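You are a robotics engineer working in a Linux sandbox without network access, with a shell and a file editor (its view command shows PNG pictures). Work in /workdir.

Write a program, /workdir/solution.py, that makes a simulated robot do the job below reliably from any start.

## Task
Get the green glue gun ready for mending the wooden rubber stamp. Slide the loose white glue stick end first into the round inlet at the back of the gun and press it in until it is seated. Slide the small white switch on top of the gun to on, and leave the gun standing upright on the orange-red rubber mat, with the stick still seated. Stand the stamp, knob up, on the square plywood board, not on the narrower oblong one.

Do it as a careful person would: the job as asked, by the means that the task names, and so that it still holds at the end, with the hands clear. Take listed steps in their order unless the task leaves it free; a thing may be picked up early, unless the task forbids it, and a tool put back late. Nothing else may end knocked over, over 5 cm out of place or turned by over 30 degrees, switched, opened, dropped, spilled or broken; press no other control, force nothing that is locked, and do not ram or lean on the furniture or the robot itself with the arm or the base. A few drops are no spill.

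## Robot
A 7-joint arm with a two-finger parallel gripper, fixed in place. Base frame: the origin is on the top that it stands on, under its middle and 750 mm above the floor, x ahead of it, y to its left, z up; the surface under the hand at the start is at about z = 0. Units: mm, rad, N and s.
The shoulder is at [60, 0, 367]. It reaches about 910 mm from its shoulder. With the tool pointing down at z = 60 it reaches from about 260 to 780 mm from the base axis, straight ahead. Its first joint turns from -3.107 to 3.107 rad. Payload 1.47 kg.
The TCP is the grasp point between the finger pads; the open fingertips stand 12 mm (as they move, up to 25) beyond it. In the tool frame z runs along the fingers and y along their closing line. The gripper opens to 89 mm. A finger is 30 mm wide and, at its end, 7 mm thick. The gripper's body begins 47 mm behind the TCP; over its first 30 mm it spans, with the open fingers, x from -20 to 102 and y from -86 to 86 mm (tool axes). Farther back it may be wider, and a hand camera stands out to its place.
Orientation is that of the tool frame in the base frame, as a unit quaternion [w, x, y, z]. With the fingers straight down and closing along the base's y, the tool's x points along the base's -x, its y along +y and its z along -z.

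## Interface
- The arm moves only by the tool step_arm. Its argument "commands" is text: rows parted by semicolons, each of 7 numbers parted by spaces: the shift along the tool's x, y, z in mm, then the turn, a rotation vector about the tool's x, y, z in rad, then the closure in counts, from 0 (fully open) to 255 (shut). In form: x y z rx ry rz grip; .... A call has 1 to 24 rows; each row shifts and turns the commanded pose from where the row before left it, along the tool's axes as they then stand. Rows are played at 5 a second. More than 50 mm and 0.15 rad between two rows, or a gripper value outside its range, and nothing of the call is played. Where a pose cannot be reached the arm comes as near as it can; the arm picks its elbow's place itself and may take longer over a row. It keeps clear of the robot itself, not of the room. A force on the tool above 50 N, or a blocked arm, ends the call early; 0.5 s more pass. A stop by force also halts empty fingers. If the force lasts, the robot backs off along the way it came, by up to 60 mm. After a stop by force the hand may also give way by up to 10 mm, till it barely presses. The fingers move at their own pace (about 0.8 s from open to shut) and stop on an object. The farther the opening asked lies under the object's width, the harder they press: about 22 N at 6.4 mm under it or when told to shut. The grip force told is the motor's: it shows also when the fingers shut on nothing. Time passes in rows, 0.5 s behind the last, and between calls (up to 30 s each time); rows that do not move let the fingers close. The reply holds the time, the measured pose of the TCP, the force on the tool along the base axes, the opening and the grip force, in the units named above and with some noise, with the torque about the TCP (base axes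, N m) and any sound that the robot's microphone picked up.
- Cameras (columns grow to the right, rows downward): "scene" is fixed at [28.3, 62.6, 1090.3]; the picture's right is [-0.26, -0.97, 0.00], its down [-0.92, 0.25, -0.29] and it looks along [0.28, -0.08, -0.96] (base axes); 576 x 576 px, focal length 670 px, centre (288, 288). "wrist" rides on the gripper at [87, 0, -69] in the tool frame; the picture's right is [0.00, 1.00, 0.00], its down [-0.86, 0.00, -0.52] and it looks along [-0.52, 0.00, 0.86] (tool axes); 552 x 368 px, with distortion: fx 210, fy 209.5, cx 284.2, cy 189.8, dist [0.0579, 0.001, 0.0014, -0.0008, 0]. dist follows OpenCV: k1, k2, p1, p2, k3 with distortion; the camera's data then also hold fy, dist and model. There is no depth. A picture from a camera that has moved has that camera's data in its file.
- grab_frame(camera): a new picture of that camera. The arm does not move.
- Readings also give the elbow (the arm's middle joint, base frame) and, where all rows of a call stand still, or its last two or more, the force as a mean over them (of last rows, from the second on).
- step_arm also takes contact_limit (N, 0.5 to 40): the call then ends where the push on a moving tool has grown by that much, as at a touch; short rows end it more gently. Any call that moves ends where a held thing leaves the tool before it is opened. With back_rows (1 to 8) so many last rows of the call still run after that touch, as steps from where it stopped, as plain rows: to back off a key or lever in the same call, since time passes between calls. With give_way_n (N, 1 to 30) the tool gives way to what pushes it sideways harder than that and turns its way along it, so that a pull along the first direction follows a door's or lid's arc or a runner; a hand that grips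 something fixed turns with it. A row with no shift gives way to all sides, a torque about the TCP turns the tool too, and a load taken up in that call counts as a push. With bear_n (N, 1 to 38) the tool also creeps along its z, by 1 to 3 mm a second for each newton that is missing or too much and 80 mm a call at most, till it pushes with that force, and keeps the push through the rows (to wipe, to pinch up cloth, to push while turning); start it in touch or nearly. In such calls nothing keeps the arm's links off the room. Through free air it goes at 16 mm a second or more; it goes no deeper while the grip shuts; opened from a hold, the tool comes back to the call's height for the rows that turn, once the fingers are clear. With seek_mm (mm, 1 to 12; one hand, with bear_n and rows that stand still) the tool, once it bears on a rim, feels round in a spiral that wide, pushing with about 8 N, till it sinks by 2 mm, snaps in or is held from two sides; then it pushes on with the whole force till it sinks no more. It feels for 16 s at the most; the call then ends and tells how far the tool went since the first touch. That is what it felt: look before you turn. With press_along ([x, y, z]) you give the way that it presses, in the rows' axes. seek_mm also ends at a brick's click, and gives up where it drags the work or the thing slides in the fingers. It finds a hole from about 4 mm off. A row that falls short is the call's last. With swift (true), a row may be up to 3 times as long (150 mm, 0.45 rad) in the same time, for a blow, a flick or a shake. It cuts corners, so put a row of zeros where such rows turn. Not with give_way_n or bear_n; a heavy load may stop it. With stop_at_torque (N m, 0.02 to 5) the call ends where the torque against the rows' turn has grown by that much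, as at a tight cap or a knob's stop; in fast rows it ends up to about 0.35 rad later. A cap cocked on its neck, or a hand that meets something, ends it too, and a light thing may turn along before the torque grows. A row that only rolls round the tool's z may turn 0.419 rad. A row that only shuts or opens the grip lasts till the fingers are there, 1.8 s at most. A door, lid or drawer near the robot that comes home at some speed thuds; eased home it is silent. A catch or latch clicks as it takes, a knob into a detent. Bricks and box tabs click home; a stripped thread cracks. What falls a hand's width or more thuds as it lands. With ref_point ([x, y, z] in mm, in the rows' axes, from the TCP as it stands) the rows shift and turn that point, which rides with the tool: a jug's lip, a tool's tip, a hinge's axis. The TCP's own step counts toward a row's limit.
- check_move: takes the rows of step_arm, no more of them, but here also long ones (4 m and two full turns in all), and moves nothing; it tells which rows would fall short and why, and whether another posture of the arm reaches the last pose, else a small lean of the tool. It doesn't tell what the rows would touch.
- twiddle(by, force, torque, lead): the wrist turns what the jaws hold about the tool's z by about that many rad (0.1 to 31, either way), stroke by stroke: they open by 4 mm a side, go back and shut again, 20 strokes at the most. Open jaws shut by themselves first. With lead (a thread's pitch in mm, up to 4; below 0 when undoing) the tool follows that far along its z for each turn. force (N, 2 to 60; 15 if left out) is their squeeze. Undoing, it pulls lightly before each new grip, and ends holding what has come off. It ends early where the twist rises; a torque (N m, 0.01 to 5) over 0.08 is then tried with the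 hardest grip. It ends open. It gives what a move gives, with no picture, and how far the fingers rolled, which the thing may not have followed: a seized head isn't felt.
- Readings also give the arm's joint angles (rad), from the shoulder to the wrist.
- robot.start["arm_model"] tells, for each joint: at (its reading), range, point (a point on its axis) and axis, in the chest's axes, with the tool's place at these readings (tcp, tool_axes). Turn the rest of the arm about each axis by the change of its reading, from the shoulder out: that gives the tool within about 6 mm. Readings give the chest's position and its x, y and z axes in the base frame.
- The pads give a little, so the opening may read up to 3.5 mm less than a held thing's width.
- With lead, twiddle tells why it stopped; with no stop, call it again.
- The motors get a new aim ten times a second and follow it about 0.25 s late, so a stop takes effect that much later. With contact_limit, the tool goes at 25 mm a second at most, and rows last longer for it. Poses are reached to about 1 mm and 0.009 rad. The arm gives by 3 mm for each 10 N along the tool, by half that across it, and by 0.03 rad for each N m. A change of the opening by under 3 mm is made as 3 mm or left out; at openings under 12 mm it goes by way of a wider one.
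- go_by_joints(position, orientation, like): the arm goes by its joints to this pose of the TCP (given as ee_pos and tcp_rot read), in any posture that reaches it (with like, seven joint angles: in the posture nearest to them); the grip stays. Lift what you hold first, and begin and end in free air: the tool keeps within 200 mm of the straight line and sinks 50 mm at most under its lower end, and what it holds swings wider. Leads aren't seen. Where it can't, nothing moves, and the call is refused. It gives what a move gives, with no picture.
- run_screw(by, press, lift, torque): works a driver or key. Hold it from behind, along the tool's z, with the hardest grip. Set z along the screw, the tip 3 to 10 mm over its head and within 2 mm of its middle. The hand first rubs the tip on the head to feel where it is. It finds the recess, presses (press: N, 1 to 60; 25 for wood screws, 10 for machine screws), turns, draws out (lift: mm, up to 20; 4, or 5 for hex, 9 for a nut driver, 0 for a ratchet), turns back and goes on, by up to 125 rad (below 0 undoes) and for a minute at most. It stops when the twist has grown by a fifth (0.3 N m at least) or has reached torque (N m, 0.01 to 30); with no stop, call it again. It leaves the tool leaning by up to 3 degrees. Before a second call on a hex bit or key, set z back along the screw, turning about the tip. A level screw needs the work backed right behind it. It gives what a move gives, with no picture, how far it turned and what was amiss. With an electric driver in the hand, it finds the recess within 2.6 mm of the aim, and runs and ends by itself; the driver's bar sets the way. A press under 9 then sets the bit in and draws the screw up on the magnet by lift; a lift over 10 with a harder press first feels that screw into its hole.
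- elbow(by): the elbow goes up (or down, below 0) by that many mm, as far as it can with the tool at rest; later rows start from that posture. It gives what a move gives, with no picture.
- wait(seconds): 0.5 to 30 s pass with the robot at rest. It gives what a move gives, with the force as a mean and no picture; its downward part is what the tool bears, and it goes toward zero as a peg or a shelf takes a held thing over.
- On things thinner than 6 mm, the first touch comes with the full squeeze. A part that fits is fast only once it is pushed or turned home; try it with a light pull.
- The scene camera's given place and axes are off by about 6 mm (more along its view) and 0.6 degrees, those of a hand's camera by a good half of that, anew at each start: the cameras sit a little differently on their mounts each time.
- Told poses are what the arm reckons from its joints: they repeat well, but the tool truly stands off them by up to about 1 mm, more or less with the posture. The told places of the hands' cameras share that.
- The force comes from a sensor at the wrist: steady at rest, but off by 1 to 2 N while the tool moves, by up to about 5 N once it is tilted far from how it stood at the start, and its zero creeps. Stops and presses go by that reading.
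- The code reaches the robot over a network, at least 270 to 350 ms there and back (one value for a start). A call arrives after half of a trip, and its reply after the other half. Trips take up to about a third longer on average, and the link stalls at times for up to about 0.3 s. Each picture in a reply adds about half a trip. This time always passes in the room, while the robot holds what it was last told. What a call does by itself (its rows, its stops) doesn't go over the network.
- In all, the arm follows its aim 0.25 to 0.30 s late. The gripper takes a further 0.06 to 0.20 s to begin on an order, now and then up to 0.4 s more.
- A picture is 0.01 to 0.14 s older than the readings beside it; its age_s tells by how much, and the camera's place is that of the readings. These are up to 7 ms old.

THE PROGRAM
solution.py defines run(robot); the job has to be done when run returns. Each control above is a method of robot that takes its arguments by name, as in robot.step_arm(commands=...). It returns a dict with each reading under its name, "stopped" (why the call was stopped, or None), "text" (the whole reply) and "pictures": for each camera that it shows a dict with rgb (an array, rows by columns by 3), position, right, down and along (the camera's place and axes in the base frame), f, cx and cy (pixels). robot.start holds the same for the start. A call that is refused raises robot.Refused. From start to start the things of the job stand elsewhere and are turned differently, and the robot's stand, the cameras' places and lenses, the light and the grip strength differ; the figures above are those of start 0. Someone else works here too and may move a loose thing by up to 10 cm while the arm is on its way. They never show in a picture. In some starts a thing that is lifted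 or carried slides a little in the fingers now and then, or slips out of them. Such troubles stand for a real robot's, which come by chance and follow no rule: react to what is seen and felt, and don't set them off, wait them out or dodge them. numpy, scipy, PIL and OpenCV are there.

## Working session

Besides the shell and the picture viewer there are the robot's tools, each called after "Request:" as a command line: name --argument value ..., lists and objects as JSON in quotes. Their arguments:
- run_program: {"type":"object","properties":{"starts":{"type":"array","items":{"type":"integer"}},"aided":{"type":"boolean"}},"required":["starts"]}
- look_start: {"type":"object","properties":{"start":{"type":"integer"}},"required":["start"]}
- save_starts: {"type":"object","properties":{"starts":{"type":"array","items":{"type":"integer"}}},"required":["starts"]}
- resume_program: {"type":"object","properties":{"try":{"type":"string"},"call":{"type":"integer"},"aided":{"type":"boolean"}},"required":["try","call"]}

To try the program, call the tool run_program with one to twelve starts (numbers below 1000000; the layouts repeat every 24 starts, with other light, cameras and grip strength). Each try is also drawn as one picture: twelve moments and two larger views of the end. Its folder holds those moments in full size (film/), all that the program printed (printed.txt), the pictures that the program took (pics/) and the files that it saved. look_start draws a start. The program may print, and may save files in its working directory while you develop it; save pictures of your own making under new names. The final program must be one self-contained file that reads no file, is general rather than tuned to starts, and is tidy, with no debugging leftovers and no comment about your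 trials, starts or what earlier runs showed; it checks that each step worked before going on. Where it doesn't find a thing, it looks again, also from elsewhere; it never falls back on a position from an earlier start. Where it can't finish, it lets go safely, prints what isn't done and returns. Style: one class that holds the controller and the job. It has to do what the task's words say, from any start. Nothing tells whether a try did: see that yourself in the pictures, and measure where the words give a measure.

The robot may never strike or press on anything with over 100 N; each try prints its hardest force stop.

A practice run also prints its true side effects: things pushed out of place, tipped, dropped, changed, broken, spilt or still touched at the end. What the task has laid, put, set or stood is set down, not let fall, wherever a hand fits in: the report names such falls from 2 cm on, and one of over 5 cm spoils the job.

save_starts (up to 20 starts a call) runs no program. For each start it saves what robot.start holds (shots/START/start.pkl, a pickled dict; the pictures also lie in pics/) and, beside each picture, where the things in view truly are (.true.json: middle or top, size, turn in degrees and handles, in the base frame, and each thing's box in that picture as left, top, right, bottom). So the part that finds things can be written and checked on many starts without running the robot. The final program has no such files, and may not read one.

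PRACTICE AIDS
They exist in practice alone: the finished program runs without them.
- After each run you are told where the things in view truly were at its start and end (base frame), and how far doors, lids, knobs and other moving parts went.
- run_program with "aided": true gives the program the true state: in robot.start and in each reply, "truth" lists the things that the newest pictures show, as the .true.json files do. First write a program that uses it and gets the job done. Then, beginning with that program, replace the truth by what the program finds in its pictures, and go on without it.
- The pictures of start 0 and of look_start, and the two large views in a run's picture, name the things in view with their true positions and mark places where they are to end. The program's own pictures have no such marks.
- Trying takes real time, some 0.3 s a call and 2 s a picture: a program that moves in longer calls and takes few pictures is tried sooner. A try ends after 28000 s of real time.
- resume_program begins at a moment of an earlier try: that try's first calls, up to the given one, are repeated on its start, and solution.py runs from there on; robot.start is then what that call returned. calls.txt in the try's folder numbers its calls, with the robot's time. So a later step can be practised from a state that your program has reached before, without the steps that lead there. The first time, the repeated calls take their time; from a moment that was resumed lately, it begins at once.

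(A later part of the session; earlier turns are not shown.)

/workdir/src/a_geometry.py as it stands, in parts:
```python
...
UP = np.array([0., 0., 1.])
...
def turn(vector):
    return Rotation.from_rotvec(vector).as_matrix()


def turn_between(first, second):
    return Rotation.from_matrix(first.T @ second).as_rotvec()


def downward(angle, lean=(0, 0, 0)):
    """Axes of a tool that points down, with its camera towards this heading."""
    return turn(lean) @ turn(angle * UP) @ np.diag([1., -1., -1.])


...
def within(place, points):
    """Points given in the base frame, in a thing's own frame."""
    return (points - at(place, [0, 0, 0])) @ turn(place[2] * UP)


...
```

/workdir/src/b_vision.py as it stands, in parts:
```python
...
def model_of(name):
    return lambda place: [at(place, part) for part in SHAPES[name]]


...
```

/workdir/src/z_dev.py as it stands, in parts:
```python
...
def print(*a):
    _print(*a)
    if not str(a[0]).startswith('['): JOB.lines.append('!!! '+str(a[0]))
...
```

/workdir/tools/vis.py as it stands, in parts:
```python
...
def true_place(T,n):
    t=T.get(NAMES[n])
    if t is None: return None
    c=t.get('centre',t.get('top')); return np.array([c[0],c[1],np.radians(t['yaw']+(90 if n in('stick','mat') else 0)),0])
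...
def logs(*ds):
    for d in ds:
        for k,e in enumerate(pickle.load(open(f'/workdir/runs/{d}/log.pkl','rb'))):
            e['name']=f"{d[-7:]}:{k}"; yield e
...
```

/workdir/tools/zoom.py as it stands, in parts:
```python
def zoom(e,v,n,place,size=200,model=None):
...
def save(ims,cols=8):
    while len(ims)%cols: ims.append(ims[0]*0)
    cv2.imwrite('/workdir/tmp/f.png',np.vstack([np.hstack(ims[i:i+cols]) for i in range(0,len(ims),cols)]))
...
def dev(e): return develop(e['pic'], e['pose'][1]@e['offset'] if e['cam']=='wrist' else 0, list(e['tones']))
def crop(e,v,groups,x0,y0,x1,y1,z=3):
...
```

```bash
cd /workdir && cat src/b_vision.py
```

```text
# The things, each as convex parts in its own frame. The gun's x points to its nozzle.
STICK_LENGTH, STICK_RADIUS = 100., 5.5
INLET_X, BORE_DEPTH, BORE_Z = -75., 56., 95.
SWITCH_X, SWITCH_STROKE = -55.5, 9.
SHAPES = {
    'stick': [lathe([(-50, STICK_RADIUS), (50, STICK_RADIUS)], height=STICK_RADIUS)],
    'gun': [lathe([(INLET_X, 12.4), (-63, 16), (0, 16.8), (25, 17), (49, 14.6), (60.5, 9)], height=BORE_Z),
            slab([(-71, 80), (-68, 55), (-38, 53), (30, 78)], 12),
            slab([(-68, 55), (-76, 8), (-46, 8), (-40, 55)], 12)],
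    'stamp': [box((-32, 32), (-15, 15), (17, 20)), lathe([(45, 7), (60, 14), (68, 14), (76, 7)], upright=True)],
    'stamp top': [box((-32, -14), (-15, 15), [20]), box((14, 32), (-15, 15), [20]),
                  lathe([(71, 11), (76, 7)], upright=True)],
    'board': [box((-47.5, 47.5), (-47.5, 47.5), [5])],
    'mat': [box((-125, 125), (-65, 65), [6])],
}
OPEN_FINGER = [box((-15, 15), (45, 51), (-45, 10.3)), box((-15, 15), (45, 53), (-45, -4.7))]
COLOURS = {'stick': 'white', 'gun': 'green', 'stamp': 'pale', 'stamp top': 'raised', 'board': 'wood', 'mat': 'red'}


def top_of(support):
    return SHAPES[support][0][0, 2]


def ramp(values, middle, width):
    return np.clip((values - middle) / width + .5, 0, 1)


def develop(picture, offset, tones):
    """A view: the picture freed of distortion, as maps of how well each pixel fits each colour.

    Colours are judged against the table top, whose tone for this camera gathers in the list tones.
    """
    lens = np.array([[picture['f'], 0, picture['cx']], [0, picture.get('fy', picture['f']), picture['cy']], [0, 0, 1]])
    axes = np.array([picture['right'], picture['down'], picture['along']], float)
    view = SimpleNamespace(eye=np.asarray(picture['position'], float) + offset, matrix=lens @ axes)
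    image = cv2.GaussianBlur(picture['rgb'].astype(np.float32), (0, 0), .6)
    image = np.dstack([image, np.ones_like(image[..., 0])])
    if 'dist' in picture:
        image = cv2.undistort(image, lens, np.asarray(picture['dist'], float))
    view.inside = image[..., 3] > .99
    logs = np.log(image[..., :3] + 4)
    red, yellow, light = logs[..., 0] - logs[..., 1], logs[..., 1] - logs[..., 2], logs[..., 1]

    top = box(np.arange(200, 500, 4.), np.arange(-200, 300, 4.), [0])
    top = np.array([sample(view, layer, top) for layer in (red, yellow)])
    top = top[:, (top[0] > .25) & (top[1] > .4)]
    if top.shape[1] > 1000:
        tones.append(np.median(top, axis=1))
    tone = np.median(tones, axis=0) if tones else (.43, .65)
    red, yellow = red - np.float32(tone[0]), yellow - np.float32(tone[1])
    table = view.inside & (abs(red) < .07) & (abs(yellow) < .2)
    light = light - np.median(light[table if table.sum() > 1000 else view.inside])

    grey, green = -(red + yellow / 2), yellow / 2 - red
    pale = ramp(grey, .24, .16) * ramp(-green, -.33, .1) * ramp(light, .2, .3)
    around = cv2.GaussianBlur(light * pale, (0, 0), 6) / (cv2.GaussianBlur(pale, (0, 0), 6) + 1e-3)
    view.colour = {
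        'pale': pale,
        'raised': pale * ramp(light - around, .04, .14),
        'white': cv2.dilate(ramp(grey, .55, .1) * ramp(-yellow, .38, .1), np.ones((3, 3))) * ramp(light, .6, .5),
        'plain': ramp(grey, .45, .2) * ramp(-yellow, .28, .2) * ramp(light, -.05, .3),
        'bright': ramp(light, .65, .2),
        'wood': pale * ramp(-grey, -.63, .08),
        'green': ramp(green, .24, .3) * ramp(-red, .28, .3),
        'red': ramp(-green, .24, .2) * ramp(light, -.3, .3),
        'dark': ramp(grey, .33, .3) * ramp(-light, -.1, .3) * ramp(-green, -.3, .1),
    }
    return view


def project(view, points):
    pixels = (points - view.eye) @ view.matrix.T
    return pixels[..., :2] / np.maximum(pixels[..., 2:], 1)


def unproject(view, pixels, height):
    rays = np.column_stack([pixels, np.ones(len(pixels))]) @ np.linalg.inv(view.matrix).T
    return view.eye + rays * (height - view.eye[2]) / np.minimum(rays[:, 2:], -.05)


def sample(view, layer, points):
    """A map's values where these points appear, NaN for those outside the picture."""
    columns, rows = np.moveaxis(np.rint(project(view, points)).astype(int), -1, 0)
    index = np.clip(rows, 0, layer.shape[0] - 1), np.clip(columns, 0, layer.shape[1] - 1)
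    return np.where((rows == index[0]) & (columns == index[1]) & view.inside[index], layer[index], np.nan)


def window(view, colour, parts, margin, size, hidden):
    """A rescaled cut-out round these parts, in which outlines are compared with a colour."""
    pixels = project(view, np.vstack(parts))
    centre = np.vstack(parts).mean(axis=0)
    per_mm = np.linalg.norm(view.matrix[0] - view.matrix[2] * (view.matrix[0] @ view.matrix[2])) / max(
        (centre - view.eye) @ view.matrix[2], 30)
    low = np.maximum(pixels.min(axis=0), -150) - margin * per_mm - 4
    high = np.minimum(pixels.max(axis=0), 700) + margin * per_mm + 4
    zoom = size / max(*(high - low), 8)
    shape = tuple(np.maximum((high - low) * zoom, 8).astype(int))
    warp = np.column_stack([np.eye(2) * zoom, -low * zoom])
    match = cv2.warpAffine(view.colour[colour], warp, shape)
    seen = cv2.warpAffine(view.inside.astype(np.float32), warp, shape)
    for name in hidden:
        seen *= 1 - cv2.warpAffine(view.colour[name], warp, shape) * (1 - match)
    reach = (4 * per_mm + 1.5) * zoom
    around = cv2.GaussianBlur(match * seen, (0, 0), reach) / (cv2.GaussianBlur(seen, (0, 0), reach) + 1e-3)

    def draw(parts):
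        mask = np.zeros(match.shape, np.uint8)
        for part in parts:
            corners = np.clip((project(view, part) - low) * zoom, -1e4, 1e4)
            cv2.fillConvexPoly(mask, cv2.convexHull(np.int32(corners * 16)), 1, cv2.LINE_8, 4)
        return mask

    return SimpleNamespace(draw=draw, low=low, zoom=zoom, reach=reach, vote=(2 * match - 1) * seen,
                           gain=(match - .25 - around / 2) * seen)


def fit(view, colour, model, start, steps, hidden=('dark',)):
    """Adjust a model's parameters till its outline covers the colour; gives (quality, parameters).

    Parameters with a step of 0 stay fixed. The quality is 1 where the outline is filled, free all round and fully in view.
    """
    start, steps = np.asarray(start, float), np.diag(steps)[np.nonzero(steps)]
    cut = window(view, colour, model(start), 14, 330, hidden)

    def loss(change):
        mask = cut.draw(model(start + change @ steps))
        return -cv2.mean(cut.gain, mask)[0] * cv2.countNonZero(mask) + change @ change

    best = np.zeros(len(steps))
    for spread in (1., -.4):
        simplex = np.vstack([best, best + spread * np.eye(len(steps))])
        best = minimize(loss, best, method='Nelder-Mead',
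                        options={'initial_simplex': simplex, 'xatol': .02, 'fatol': 5., 'maxfev': 150}).x
    mask = cut.draw(model(start + best @ steps))
    depth = cv2.distanceTransform(mask, cv2.DIST_L2, 3) - cv2.distanceTransform(1 - mask, cv2.DIST_L2, 3)
    slack = .7 * cut.zoom + .008 * mask.sum() ** .5
    band = (abs(depth) > slack) & (abs(depth) < 2 * slack + .035 * mask.sum() ** .5)
    rim, ring = (np.uint8(band & (mask == side)) for side in (1, 0))
    quality = min(cv2.mean(cut.vote, rim)[0], cv2.mean(cut.vote, mask)[0] + .2, -cv2.mean(cut.vote, ring)[0])
    return quality, start + best @ steps


def model_of(name):
    return lambda place: [at(place, part) for part in SHAPES[name]]


def refine(view, name, place, steps=(3, 3, .06, 0)):
    hidden = {'gun': ('dark', 'white'), 'mat': ('dark', 'white', 'green')}.get(name, ('dark',))
    return fit(view, COLOURS[name], model_of(name), place, steps, hidden)


def nozzle_first(view, place):
    """Of the two ways that a gun's barrel may point, the one with the switch behind and the collar ahead."""
    def marks(place):
        spots = (('white', box(range(-70, -35, 3), (-3, 0, 3), [119])), ('red', box(range(55, 78, 2), (-5, 0, 5), [98])))
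        return sum(np.nansum(sample(view, view.colour[colour], at(place, points))) for colour, points in spots)
    return max(place, np.array([*at(place, [-17, 0, 0])[:2], place[2] + np.pi, place[3]]), key=marks)


def search(view, name, centre, support, margin):
    """The best fit of a thing, turned any way, within a margin round a point, as (quality, place)."""
    model, height = model_of(name), support + np.vstack(SHAPES[name])[:, 2].mean()
    cut = window(view, COLOURS[name], model([*centre, 0, support]) + model([*centre, np.pi / 2, support]),
                 margin, 130, ('dark',))
    anchor = (project(view, np.array([*centre, height])) - cut.low) * cut.zoom
    guesses = [(-np.inf, [*centre, 0, support])]
    for angle in np.arange(0, np.pi, np.pi / 18):
        mask = np.float32(cut.draw(model([*centre, angle, support])))
        left, top, width, depth = cv2.boundingRect(np.uint8(mask))
        if width:
            scores = cv2.matchTemplate(cut.gain, mask[top:top + depth, left:left + width], cv2.TM_CCORR)
            _, score, _, corner = cv2.minMaxLoc(scores)
            pixel = (anchor + corner - (left, top)) / cut.zoom + cut.low
            guesses.append((score, [*unproject(view, [pixel], height)[0, :2], angle, support]))
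    place = np.array(max(guesses)[1])
    return refine(view, name, nozzle_first(view, place) if name == 'gun' else place)


def find(view, name):
    """Every place where the view shows something like this thing, as (quality, place)."""
    points = np.vstack(SHAPES[name])
    length, height = np.linalg.norm(np.ptp(points, axis=0)), points[:, 2].mean()
    mask = np.uint8((view.colour[COLOURS[name]] > .5) & view.inside)
    mask = cv2.morphologyEx(mask, cv2.MORPH_OPEN, np.ones((2, 2) if name == 'stick' else (3, 3)))
    found = []
    for contour in cv2.findContours(mask, cv2.RETR_EXTERNAL, cv2.CHAIN_APPROX_NONE)[0]:
        if cv2.contourArea(contour) >= 40:
            centre, sides, _ = cv2.minAreaRect(np.float32(unproject(view, contour[:, 0], height)[:, :2]))
            if .4 * length < max(sides) < 2.2 * length and 90 < apart(centre, ARM_AXIS) < 720:
                found.append(search(view, name, centre, 0, max(sides) / 2))
    return found


def stamp_on_board(view, board):
    """The stamp has the board's colour, so on the board it is told by its lit top, which never fits as neatly."""
    quality, place = search(view, 'stamp top', board[:2], top_of('board'), 30)
    return quality + .35, place


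def camera_offset(view, pose):
    """How far the hand camera sits from its told place, in tool axes, as the open fingers show it."""
    pads = SimpleNamespace(**vars(view))
    pads.inside = view.inside.copy()
    pads.inside[int(project(view, pose[0] + pose[1] @ [0, 0, -6])[1]):] = False

    def fingers(shift):
        return [pose[0] + (part * (1, side, 1) - shift) @ pose[1].T for part in OPEN_FINGER for side in (-1, 1)]
    return fit(pads, 'dark', fingers, np.zeros(3), (2, 2, 2), hidden=())


def droop(length):
    """How far the end of a stick that stands out of the inlet by this length hangs below the bore's axis."""
    return .6 + 2.1 * length / max(STICK_LENGTH - length, 15) * np.clip((length - 48) / 4, 0, 1)


def stick_in_gun(view, gun):
    """How far the stick stands out of the gun's inlet; None where the inlet is empty."""
    def tail(length):
        points = lathe([(INLET_X - length[0], STICK_RADIUS), (INLET_X, STICK_RADIUS)], height=BORE_Z)
        points[:len(points) // 2, 2] -= droop(length[0])
        return [at(gun, points)]

    lengths = np.arange(14, 100, 2.)
    line = at(gun, [[INLET_X - length, 0, BORE_Z - droop(length)] for length in lengths])
    white = np.nan_to_num(sample(view, view.colour['white'], line)) > .4
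    if white[:12].mean() < .75:
        return None
    return fit(view, 'white', tail, [lengths[np.argmax(np.cumsum(white - .5))] - 3], [2], ('dark', 'green'))[1][0]


def switch_travel(view, gun):
    """How far the gun's switch stands from off; None where it is not seen."""
    def switch(travel):
        return [at(gun, box(SWITCH_X + travel[0] + np.array([-6, 6]), travel[1] + np.array([-5, 5]), (113, 120.5)))]

    quality, travel = fit(view, 'white', switch, [SWITCH_STROKE / 2, 0], [3, 1])
    return travel[0] if quality > .2 else None


def stick_in_hand(view, pose, hold, steps):
    """Fit the held stick: hold is its tip in the tool's frame and its pitch."""
    def stick(hold):
        points = lathe([(-STICK_LENGTH, STICK_RADIUS), (0, STICK_RADIUS)]) @ turn([0, hold[3], 0]).T
        return [pose[0] + (points + hold[:3]) @ pose[1].T]

    front = SimpleNamespace(**vars(view))
    front.inside = view.inside.copy()
    front.inside[int(project(view, pose[0] + pose[1] @ [24, 0, 21])[1]):] = False
    return fit(front, 'plain', stick, hold, steps, hidden=()) if front.inside.any() else (0, hold)


def trace_cord(views, gun):
    """Follow the gun's cord; gives a point far along it and the angle it winds round the gun's foot."""
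    lines = []
    for view in views:
        dark = view.colour['dark']
        covered = cv2.dilate(np.maximum(view.colour['green'], cv2.erode(dark, np.ones((7, 7)))), np.ones((9, 9)))
        lines.append(np.where(covered > .5, np.nan, cv2.dilate(dark, np.ones((3, 3)))))
    foot = at(gun, [-59, 0, 0])
    beam = np.array([[*at(gun, [-90, 0, 0])[:2], gun[2] + np.pi, 0, 0]])   # x, y, direction, winding, score
    best = beam[0]
    for _ in range(70):
        bends = np.tile([-.4, -.2, 0, .2, .4], len(beam))
        beam = np.repeat(beam, 5, axis=0)
        before = bearing((beam[:, :2] - foot[:2]).T)
        beam[:, 2] += bends
        beam[:, :2] += 6 * np.column_stack([np.cos(beam[:, 2]), np.sin(beam[:, 2])])
        beam[:, 3] += wrap(bearing((beam[:, :2] - foot[:2]).T) - before)
        points = np.column_stack([beam[:, :2], np.full(len(beam), 3)])
        dark = np.fmax.reduce([sample(view, line, points) for view, line in zip(views, lines)])
        beam[:, 4] += np.where(np.isnan(dark), -.15, np.minimum(8 * dark - 3, 1)) - abs(bends) / 2
        beam = beam[np.argsort(-beam[:, 4])]
        beam = beam[np.sort(np.unique(np.rint(beam[:, :3] / (3, 3, .2)), axis=0, return_index=True)[1])][:300]
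        best = max(best, beam[0].copy(), key=lambda state: state[4])
        beam = beam[beam[:, 4] > best[4] - 10]
        if not len(beam):
            break
    return np.array([*best[:2], 0]) + 100 * heading(gun[2] + np.pi + best[3]), best[3]
```

```bash
cd /workdir && ls runs | tail -12; cut -c1-230 runs/024_start14/dev.txt
```

```text
022_start5
022_start6
022_start7
023_start3
024_start11
024_start12
024_start13
024_start14
024_start15
024_start18
024_start8
024_start9
[1]   unwind [ 0.7  0.   0.1  1.7 -0.   1.4 -2.3]
[22] survey offset [ 0.7 -3.  -2.5] gun [-0.  -3.   0.3] mat [2.  2.2 0.4] board [-1.2 -2.   0.1] stick [ 2.2 -0.4 -0.2] stamp [0.5 2.6 0.1]
[35]   see #8 gun True q=0.97 shift 2.0 err [ 0.8 -1.2  0.3]
[38]   see #9 gun True q=0.97 shift 0.2 err [ 0.6 -1.   0.3]
[38] state length None true -142.0 switch 0.3 true 0.0 tilt 0
[38] > insert_stick
[42]   see #10 stick True q=0.54 shift 1.8 err [ 1.5  1.2 -0.6]
[42]   plan the stick checks 1 cost 46.8
[48]   see #11 stick True q=0.52 shift 2.0 err [ 0.1 -0.3  0. ]
[56]   picked stick 10.8 [148.3 279.9  26.3] polar [-1.3  0.   0. ] j [ 1.3  0.4  0.   2.8 -0.  -0.   1.3]
[58]   inhand #12 stick [21.8 -0.6 20.5] tilt 90 op 10.3
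[58]     hold q=0.48 [71.5 -0.2 20.8  0. ]
[58]     hold q=0.49 [71.3 -0.2 20.8  0. ]
[58]     hold q=0.50 [71.7 -0.2 20.8  0. ]
[63]   inhand #13 stick [21.5 -0.4 20. ] tilt 90 op 10.3
[63]   see #13 gun True q=0.78 shift 0.9 err [ 1.5 -1.   0.3]
[68]   inhand #14 stick [21.6  0.1 20. ] tilt 90 op 10.3
[68]     hold q=0.50 [71.1  0.6 20.8  0. ]
[68]   line_up #14 [-2.1  0.   0. ] hold [71.1  0.6 20.8  0. ] err [-0.6 -1.   0.3]
[70]   inhand #15 stick [21.7  0.2 20. ] tilt 90 op 10.3
[70]     hold q=0.47 [71.1  0.9 20.8  0. ]
[70]   line_up #15 [0.5 0.1 0. ] hold [71.1  0.9 20.8  0. ] err [-0.1 -1.   0.3]
[77]   inhand #16 stick [21.8 -0.3 20.8] tilt 90 op 10.3
[77]   enter 0 False F [0.0, -0.7, 0.1]
[79]   inhand #17 stick [21.1 -0.1 20.8] tilt 91 op 10.3
[79]     hold q=0.49 [71.2  0.6 20.8  0. ]
[79]   line_up #17 [-0.5  0.   0. ] hold [71.2  0.6 20.8  0. ] err [ 0.1 -1.   0.3]
[84]   inhand #18 stick [21.2 -0.2 20.3] tilt 90 op 10.3
[84]     hold q=0.45 [71.2  0.4 20.8  0. ]
[84]   line_up #18 [0.2 0.2 0. ] hold [71.2  0.4 20.8  0. ] err [ 0.3 -0.9  0.3]
[88]   inhand #19 stick [21.2  0.3 19.6] tilt 90 op 10.3
[88]   enter 1.5 False F [-0.2, -0.2, 0.0]
[90]   inhand #20 stick [20.9 -0.3 20.4] tilt 91 op 10.3
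[90]     hold q=0.48 [71.3  0.2 20.8  0. ]
[90]   line_up #20 [-0.3 -0.1  0. ] hold [71.3  0.2 20.8  0. ] err [-0.3 -0.7  0.3]
[96]   inhand #21 stick [21.7  0.2 19.7] tilt 90 op 10.3
[96]     hold q=0.44 [71.3  0.5 20.8  0. ]
[96]   line_up #21 [-0.1  0.2  0. ] hold [71.3  0.5 20.8  0. ] err [-0.4 -0.5  0.3]
[103]   inhand #22 stick [21.4  0.1 19.9] tilt 91 op 10.3
[103]   enter -1.5 False F [0.2, -0.5, 0.0]
[105]   inhand #23 stick [21.9 -0.2 20.1] tilt 90 op 10.3
[105]     hold q=0.49 [71.4  0.4 20.8  0. ]
[105]   line_up #23 [-0.3  0.   0. ] hold [71.4  0.4 20.8  0. ] err [ 0.3 -1.2  0.3]
[111]   inhand #24 stick [21.9 -0.3 20.7] tilt 91 op 10.3
[111]     hold q=0.43 [71.4  0.5 20.8  0. ]
[111]   line_up #24 [0.3 0.  0. ] hold [71.4  0.5 20.8  0. ] err [ 0.6 -1.2  0.3]
[118]   inhand #25 stick [21.7 -0.1 20.5] tilt 90 op 10.3
[118]   enter 3 False F [0.1, -1.0, 0.2]
[120]   inhand #26 stick [21.2  0.1 20.4] tilt 90 op 10.3
[120]     hold q=0.46 [71.1  0.4 20.8  0. ]
[120]   line_up #26 [-0.1 -0.1  0. ] hold [71.1  0.4 20.8  0. ] err [ 0.5 -1.4 -0.7]
[122]   inhand #27 stick [21.8 -0.  20. ] tilt 90 op 10.3
[122]     hold q=0.42 [71.1  0.5 20.8  0. ]
[122]   line_up #27 [ 0.3 -0.1  0. ] hold [71.1  0.5 20.8  0. ] err [ 0.8 -1.5 -0.7]
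[129]   inhand #28 stick [21.3 -0.4 19.7] tilt 90 op 10.3
[129]   enter -3 False F [0.5, -0.9, 0.2]
!!! Setback: the stick does not enter the inlet.
[129] > recover
[166]    reply [147.6 278.8  25.5] F [-0.1, 0.2, 0.4] op 10.3 stopped in row 6: the force on the tool changed by as much as was aske []
[171]   unwind [1.2 0.  0.  2.9 0.  0.2 1.3]
[180]   see #29 gun True q=0.98 shift 1.0 err [ 0.6 -1.  -0.2]
[180] state length None true -105.9 switch 0.3 true 0.0 tilt 0
[180] > insert_stick
[183]   see #30 stick False q=0.46 shift 0.0 err [1.1 0.7 0. ]
[186]   see #31 stick True q=0.62 shift 2.1 err [-0.7  1.8  0.2]
[186]   plan the stick checks 2 cost 88.6
[194]   see #32 stick True q=0.25 shift 2.3 err [ 0.3 -0.3 -0.2]
[201]   picked stick 10.3 [154.3 278.9  26.4] polar [-1.3 -0.  -0. ] j [ 1.2  0.4 -0.1  2.8 -0.4 -0.   1.5]
[203]   inhand #33 stick [15.   0.4 21.3] tilt 90 op 10.3
[203]     hold q=0.34 [64.3  0.1 20.9  0. ]
[203]     hold q=0.35 [64.1  0.1 20.9  0. ]
[203]     hold q=0.37 [64.1  0.1 20.9  0. ]
[208]   inhand #34 stick [15.  -0.5 21. ] tilt 90 op 10.3
[208]   see #34 gun True q=0.77 shift 0.6 err [ 1.2 -1.2 -0.3]
[213]   inhand #35 stick [15.2  0.1 19.8] tilt 90 op 10.3
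[213]     hold q=0.43 [63.7  0.2 20.9  0. ]
[213]   line_up #35 [-1.2  0.4  0. ] hold [63.7  0.2 20.9  0. ] err [-0.  -0.8 -0.3]
[219]   inhand #36 stick [15.4  0.2 20.3] tilt 91 op 10.3
[219]     hold q=0.37 [63.7  0.5 20.9  0. ]
[219]   line_up #36 [ 0. -0.  0.] hold [63.7  0.5 20.9  0. ] err [ 0.  -0.8 -0.3]
[226]   inhand #37 stick [14.9  0.7 20. ] tilt 90 op 10.3
[226]   enter 0 True F [0.1, -0.4, -0.1]
[238]   see #38 gun True q=0.96 shift 0.4 err [ 0.3 -1.1 -0.1]
[238] state length 53.2 true 56.0 switch 0.7 true 0.0 tilt 0
[238] > press_stick
[257]   see #39 gun True q=0.96 shift 4.2 err [ 0.4 -1.3  0.2]
[257] state length 41.6 true 44.3 switch 1.0 true 0.0 tilt 0
[257] > slide_switch
[271]   see #40 gun True q=0.93 shift 7.7 err [ 1.1 -0.6  0.1]
[271] state length 42.2 true 43.3 switch 4.3 true 3.4 tilt 0
[271] > slide_switch
[279]    reply [369.  218.3 144.9] F [-0.1, -0.3, 0.4] op 0.0 stopped in row 12: the force on the tool changed by as much as was ask []
[285]   see #41 gun True q=0.94 shift 0.4 err [ 1.5 -0.6 -0.1]
[285] state length 41.6 true 43.3 switch 3.8 true 3.5 tilt 0
[285] > slide_switch
[299]   see #42 gun True q=0.93 shift 4.9 err [ 1.  -0.7 -0.5]
[299] state length 41.8 true 43.6 switch 7.2 true 6.4 tilt 0
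[299] > move_gun
[306]   cord anchor [743.5 146.7   0. ] winding 60.0
[309]   see #45 mat True q=0.62 shift 1.5 err [0.8 1.4 0.2]
[309]   plan the way to the mat checks 1 cost 45.7
[316]   see #46 gun True q=0.70 shift 3.9 err [-2.9 -0.3 -0.2]
[323]   picked gun 29.7 [365.8 227.4  86.7] polar [-1.9 -0.  -0. ] j [ 0.4  0.3  0.2  2.6 -0.2  0.3  2. ]
[323]   inhand #47 gun [-45.5   0.4  30.6] tilt 0 op 29.7
[323]   plan the way to the mat checks 1 cost 45.7 lift 19.0 turn 48.5 from [351.3 267.4] mid [390.2 129.8] to [374.3   2. ]
[325]   inhand #48 gun [-42.1  -0.1  50.4] tilt 0 op 30.4 F [0.1, 0.1, 0.3] keep 0.76
[325]   slid 30.4 [366.  226.5 106.6]
[327]    reply [365.9 226.4 106.8] F [0.1, -0.2, -1.9] op 29.9 stopped in row 2: the force on the tool changed by as much as was aske []
!!! Setback: the gun has slid in the fingers.
[331] > recover
[331]   unwind [ 0.4 -0.   0.2  2.6  0.   0.6  1.9]
[341]   see #49 gun True q=0.94 shift 1.3 err [ 0.5 -0.7 -0.2]
[341] state length 43.6 true 46.5 switch 7.1 true 6.4 tilt 0
[341] > move_gun
[348]   cord anchor [748.8 132.4   0. ] winding 58.4
[350]   see #52 mat True q=0.81 shift 0.4 err [0.9 0.9 0.2]
[350]   plan the way to the mat checks 1 cost 44.9
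[356]   see #53 gun True q=0.70 shift 3.9 err [-3.4 -0.2  0. ]
[363]   picked gun 29.7 [367.7 222.5  86.8] polar [-1.8  0.  -0. ] j [ 0.4  0.3  0.2  2.6 -0.1  0.3  1.9]
[363]   inhand #54 gun [-46.2   0.   30.9] tilt 0 op 29.7
[363]   plan the way to the mat checks 1 cost 30.3 lift 19.0 turn 48.2 from [353.3 262.9] mid [390.3 127.3] to [374.1   1.5]
[365]   inhand #55 gun [-46.2   0.1  30.5] tilt 0 op 29.7 F [0.0, 0.0, -2.9] keep 0.99
[367]   inhand #56 gun [-45.7   0.1  30.7] tilt 0 op 29.7 F [0.0, 0.3, -2.9] keep 0.99
[369]   inhand #57 gun [-45.8  -0.5  30.5] tilt 0 op 29.7 F [0.5, -0.2, -2.7] keep 0.99
[371]   inhand #58 gun [-46.   -0.4  30.6] tilt 0 op 29.7 F [0.1, 0.0, -2.7] keep 0.99
[373]   inhand #59 gun [-46.    0.6  30.3] tilt 0 op 29.7 F [0.1, 0.2, -2.6] keep 0.99
[374]   inhand #60 gun [-46.    0.6  30.7] tilt 0 op 29.7 F [0.2, 0.2, -2.7] keep 0.98
[376]   inhand #61 gun [-46.2   0.2  30.3] tilt 0 op 29.7 F [0.4, 0.4, -2.4] keep 0.98
[378]   inhand #62 gun [-45.6   0.3  31.5] tilt 1 op 29.7 F [0.2, 0.6, -2.8] keep 0.98
[380]   inhand #63 gun [-45.7   0.1  31.2] tilt 0 op 29.7 F [0.3, 0.2, -2.7] keep 0.98
[382]   inhand #64 gun [-46.4   0.6  31.1] tilt 0 op 29.7 F [0.7, 0.3, -2.4] keep 0.98
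[384]   inhand #65 gun [-46.2  -0.   30.3] tilt 0 op 29.7 F [0.1, 0.0, -2.7] keep 0.97
[386]   inhand #66 gun [-45.9  -0.6  30.6] tilt 0 op 29.7 F [-0.2, 0.0, -2.7] keep 0.97
[387]   inhand #67 gun [-46.    0.   30.7] tilt 0 op 29.7 F [0.4, -0.3, -2.4] keep 0.96
[387]   inhand #68 gun [-46.    0.   30.7] tilt 0 op 29.7
[387]   see #68 mat True q=0.62 shift 1.4 err [-0.  -0.2  0.7]
[392]    reply [414.2 -14.   92.8] F [-0.1, -0.1, -2.4] op 29.7 stopped in row 5: the force on the tool changed by as much as was aske []
[405]   see #69 gun True q=0.96 shift 2.9 err [ 0.7 -1.1  0.2]
[405] state length 43.2 true 45.9 switch 7.7 true 6.4 tilt 0
[405] > stand_stamp
[410]   see #70 board True q=1.00 shift 0.7 err [-0.7 -2.4  0.1]
[412]   see #71 stamp True q=0.86 shift 0.3 err [ 0.5  2.9 -0.4]
[412]   plan the stamp checks 1 cost 0.0
[416]   see #72 stamp True q=0.88 shift 0.6 err [0.4 2.3 0.2]
[423]   picked stamp 27.6 [194.8 338.2  78.6] polar [ 0.  0. -0.] j [ 0.8  0.3  0.3  2.6 -0.3  0.3  0.2]
[423]   plan the way to the board checks 1 cost 9.5 lift 24.0 turn 6.0 from [195.  338.1] mid [187.1 380.1] to [174.9 422.3]
[430]   inhand #73 stamp [-2.4 -0.4 40.7] tilt 0 op 27.6
[430]   see #73 board True q=0.87 shift 1.4 err [-0.2 -1.  -0. ]
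[435]    reply [175.5 422.4  83.3] F [-0.1, 0.3, 0.5] op 27.6 stopped in row 5: the force on the tool changed by as much as was aske []
[439] > stand_stamp
[441]   see #74 board True q=0.91 shift 0.9 err [-0.6 -1.9  0.1]
[443]   see #75 stamp True q=0.72 shift 0.5 err [-0.   2.2 -0.4]
[449]   see #76 gun True q=0.96 shift 0.2 err [ 0.6 -1.3  0.2]
[449] state length 43.1 true 45.9 switch 7.6 true 6.4 tilt 0
[449] > recover
[449]   unwind [ 0.2 -0.3 -0.2  2.6 -0.1  0.8 -2.7]
!!! The job is done.
[455] real 1149.7
```

```bash
cd /workdir && cat tools/vis.py tools/zoom.py tools/path.py
```

```text
import sys,pickle,json,glob,numpy as np,cv2
for f in sorted(glob.glob('/workdir/src/[abc]_*.py')): exec(open(f).read())
NAMES={'stick':'hot melt stick','gun':'glue gun','stamp':'rubber stamp','board':'plywood coaster blank','mat':'iron rest'}
def true_place(T,n):
    t=T.get(NAMES[n])
    if t is None: return None
    c=t.get('centre',t.get('top')); return np.array([c[0],c[1],np.radians(t['yaw']+(90 if n in('stick','mat') else 0)),0])
def shots(ids=range(40)):
    for i in ids:
        s=pickle.load(open(f'/workdir/shots/{i}/start.pkl','rb')); T={}
        for j in (i%24,i%24+24):
          for g in glob.glob(f'/workdir/shots/{j}/pics/*.true.json'):
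            for t in json.load(open(g))['things']: T.setdefault(t['name'],t)
        for cam in ('scene','wrist'):
            w,x,y,z=s['tcp_rot']
            yield dict(name=f'{i}{cam[0]}',cam=cam,pic=s['pictures'][cam],truth=T,pose=(np.array(s['ee_pos']),Rotation.from_quat([x,y,z,w]).as_matrix()))
def logs(*ds):
    for d in ds:
        for k,e in enumerate(pickle.load(open(f'/workdir/runs/{d}/log.pkl','rb'))):
            e['name']=f"{d[-7:]}:{k}"; yield e
def paint(v):
    c=v.colour; out=np.zeros(v.inside.shape+(3,),np.float32)
    for n,col in dict(white=(255,255,255),green=(0,255,0),wood=(0,200,255),red=(0,0,255),dark=(160,60,0)).items(): out+=c[n][...,None]*np.float32(col)
    return np.clip(out*v.inside[...,None],0,255).astype(np.uint8)
def zoom(e,v,n,place,size=200,model=None):
    p=e['pic']; K=np.array([[p['f'],0,p['cx']],[0,p.get('fy',p['f']),p['cy']],[0,0,1]])
    im=cv2.undistort(p['rgb'],K,np.array(p['dist'])) if 'dist' in p else p['rgb']
    parts=(model or model_of)(n)(place); px=project(v,np.vstack(parts)); c=(px.min(0)+px.max(0))/2; r=np.ptp(px,axis=0).max()*.75+4; z=size/2/r
    M=np.array([[z,0,-(c[0]-r)*z],[0,z,-(c[1]-r)*z]])
    a=cv2.warpAffine(im[...,::-1].copy(),M,(size,size),flags=cv2.INTER_CUBIC); b=cv2.warpAffine(paint(v),M,(size,size)); a2=a.copy()
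    m=np.zeros((size,size),np.uint8)
    for part in parts: cv2.fillConvexPoly(m,cv2.convexHull(np.int32((project(v,part)-c+r)*z*16)),1,8,4)
    cs=cv2.findContours(m,cv2.RETR_LIST,cv2.CHAIN_APPROX_NONE)[0]
    cv2.drawContours(b,cs,-1,(255,0,255),1); cv2.drawContours(a2,cs,-1,(255,0,255),1)
    cv2.putText(a,e['name'][-10:],(2,12),0,.4,(0,255,255),1)
    return np.vstack([a,a2,b])
def save(ims,cols=8):
    while len(ims)%cols: ims.append(ims[0]*0)
    cv2.imwrite('/workdir/tmp/f.png',np.vstack([np.hstack(ims[i:i+cols]) for i in range(0,len(ims),cols)]))
def und(e):
    p=e['pic']; K=np.array([[p['f'],0,p['cx']],[0,p.get('fy',p['f']),p['cy']],[0,0,1]])
    return (cv2.undistort(p['rgb'],K,np.array(p['dist'])) if 'dist' in p else p['rgb'])[...,::-1].copy()
def dev(e): return develop(e['pic'], e['pose'][1]@e['offset'] if e['cam']=='wrist' else 0, list(e['tones']))
def crop(e,v,groups,x0,y0,x1,y1,z=3):
    a=cv2.resize(und(e)[y0:y1,x0:x1],None,fx=z,fy=z,interpolation=cv2.INTER_CUBIC)
    for parts,col in zip(groups,[(255,0,255),(255,255,0),(0,0,255),(0,255,255)]):
        m=np.zeros(a.shape[:2],np.uint8)
        for part in parts: cv2.fillConvexPoly(m,cv2.convexHull(np.int32(np.clip((project(v,part)+.5-(x0,y0))*z-.5,-3e4,3e4)*16)),1,8,4)
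        cv2.drawContours(a,cv2.findContours(m,cv2.RETR_LIST,cv2.CHAIN_APPROX_NONE)[0],-1,col,1)
    cv2.putText(a,e['name'][-10:],(2,12),0,.4,(0,255,255),1)
    return a
import sys,pickle,numpy as np
c,P=pickle.load(open(f'runs/{sys.argv[1]}/clutter.pkl','rb'))
for k,(st,t,pose,F,T,op,j,h) in enumerate(P):
    if (float(sys.argv[2])<=t<=float(sys.argv[3])) if len(sys.argv)>3 else sys.argv[2] in [p[-1] for p in P[max(k-1,0):k+2]]: print(f'{t:.1f}',st,np.round(pose[0],1),'yaw',round(np.degrees(np.arctan2(pose[1][1,0],pose[1][0,0]))),'F',F,'T(tool)',np.round(np.array(T)@pose[1],2),op,h)
```

```bash
cd /workdir && cat > tmp/a.py <<'E'
exec(open('tools/vis.py').read()); exec(open('tools/zoom.py').read())
L=list(logs('024_start14'))
ims=[]
for k in list(range(13,29))+[35,36,37]:
    e=L[k]; T=e['truth']; g=true_place(T,'gun'); s=np.array(T['hot melt stick']['centre'])
    print(k,'gun',T['glue gun']['centre'],T['glue gun']['yaw'],T['glue gun'].get('tilt'),'stick in gun frame',np.round(within(g,s),1),'yaw',T['hot melt stick']['yaw'],'tcp',np.round(within(g,e['pose'][0]),1), 'axes',np.round(np.degrees(turn_between(turn(g[2]*UP)@downward(0),e['pose'][1])),2))
for k in (14,15,16,18,19,35,36,37):
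    e=L[k]; v=dev(e)
    ims.append(crop(e,v,[model_of('gun')(e['places']['gun'])],224,90,344,230,4))
save(ims,4)
E
python tmp/a.py
```

```text
13 gun [364.0, 217.0, 56.0] 107.0 0 stick in gun frame [-38.9  -0.7 159. ] yaw 18.0 tcp [-60.5  -1.1 179. ] axes [-0.09  0.07  0.01]
14 gun [364.0, 217.0, 56.0] 107.0 0 stick in gun frame [-135.4   -1.5   96. ] yaw 18.0 tcp [-157.    -1.6  116. ] axes [-0.09  0.07 -0.41]
15 gun [364.0, 217.0, 56.0] 107.0 0 stick in gun frame [-129.    -1.3   96. ] yaw 18.0 tcp [-150.8   -1.3  116. ] axes [-0.09  0.07 -0.41]
16 gun [362.0, 224.0, 56.0] 107.0 0 stick in gun frame [-124.6   -0.6   96. ] yaw 18.0 tcp [-146.4   -1.   116.8] axes [-0.09  0.07 -0.41]
17 gun [362.0, 224.0, 56.0] 107.0 0 stick in gun frame [-136.    -0.2   96. ] yaw 20.0 tcp [-157.    -0.5  116.9] axes [ 0.05 -0.32 -0.41]
18 gun [362.0, 224.0, 56.0] 107.0 0 stick in gun frame [-128.7   -0.4   97. ] yaw 18.0 tcp [-150.    -0.7  117.3] axes [ 0.25 -0.04 -0.09]
19 gun [360.0, 232.0, 56.0] 107.0 0 stick in gun frame [-125.6   -0.3   98. ] yaw 18.0 tcp [-1.467e+02 -1.000e-01  1.176e+02] axes [ 0.25 -0.04 -0.09]
20 gun [360.0, 232.0, 56.0] 107.0 0 stick in gun frame [-137.3   -0.9   95. ] yaw 19.0 tcp [-158.1   -1.2  115.5] axes [-0.14 -0.18 -0.09]
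21 gun [360.0, 232.0, 56.0] 107.0 0 stick in gun frame [-129.    -1.3   95. ] yaw 18.0 tcp [-150.8   -1.3  114.7] axes [ 0.25 -0.04 -0.09]
22 gun [358.0, 238.0, 56.0] 107.0 0 stick in gun frame [-124.6   -0.6   94. ] yaw 19.0 tcp [-145.9   -0.6  114. ] axes [ 0.21 -0.3   0.01]
23 gun [358.0, 238.0, 56.0] 107.0 0 stick in gun frame [-135.4   -1.5   99. ] yaw 18.0 tcp [-157.3   -1.7  119.1] axes [-0.09  0.07  0.01]
24 gun [358.0, 238.0, 56.0] 107.0 0 stick in gun frame [-128.1   -1.6   98. ] yaw 19.0 tcp [-149.8   -2.   118.8] axes [ 0.21 -0.3   0.01]
25 gun [356.0, 245.0, 56.0] 108.0 0 stick in gun frame [-124.6    1.6   98. ] yaw 19.0 tcp [-146.2    1.8  118.6] axes [ 0.12 -0.23  0.75]
26 gun [356.0, 245.0, 56.0] 108.0 0 stick in gun frame [-136.3    1.2   93. ] yaw 19.0 tcp [-157.4    1.5  113.4] axes [ 0.09 -0.07  0.75]
27 gun [356.0, 245.0, 56.0] 108.0 0 stick in gun frame [-128.1    0.6   93. ] yaw 19.0 tcp [-149.8    0.8  113.1] axes [ 0.12 -0.23  0.75]
28 gun [354.0, 254.0, 56.0] 108.0 0 stick in gun frame [-125.6    1.9   93. ] yaw 19.0 tcp [-146.7    1.7  112.8] axes [ 0.12 -0.23  0.75]
35 gun [354.0, 254.0, 56.0] 108.0 0 stick in gun frame [-133.8   -0.7   96. ] yaw 19.0 tcp [-148.9   -0.5  115.8] axes [-0.16 -0.03  0.18]
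36 gun [354.0, 254.0, 56.0] 108.0 0 stick in gun frame [-127.1    0.3   95. ] yaw 20.0 tcp [-142.4    0.5  115.4] axes [ 0.08 -0.48  0.18]
37 gun [354.0, 254.0, 56.0] 108.0 0 stick in gun frame [-1.167e+02  1.000e-01  9.600e+01] yaw 19.0 tcp [-131.6    0.9  116. ] axes [-0.16 -0.03  0.18]
```

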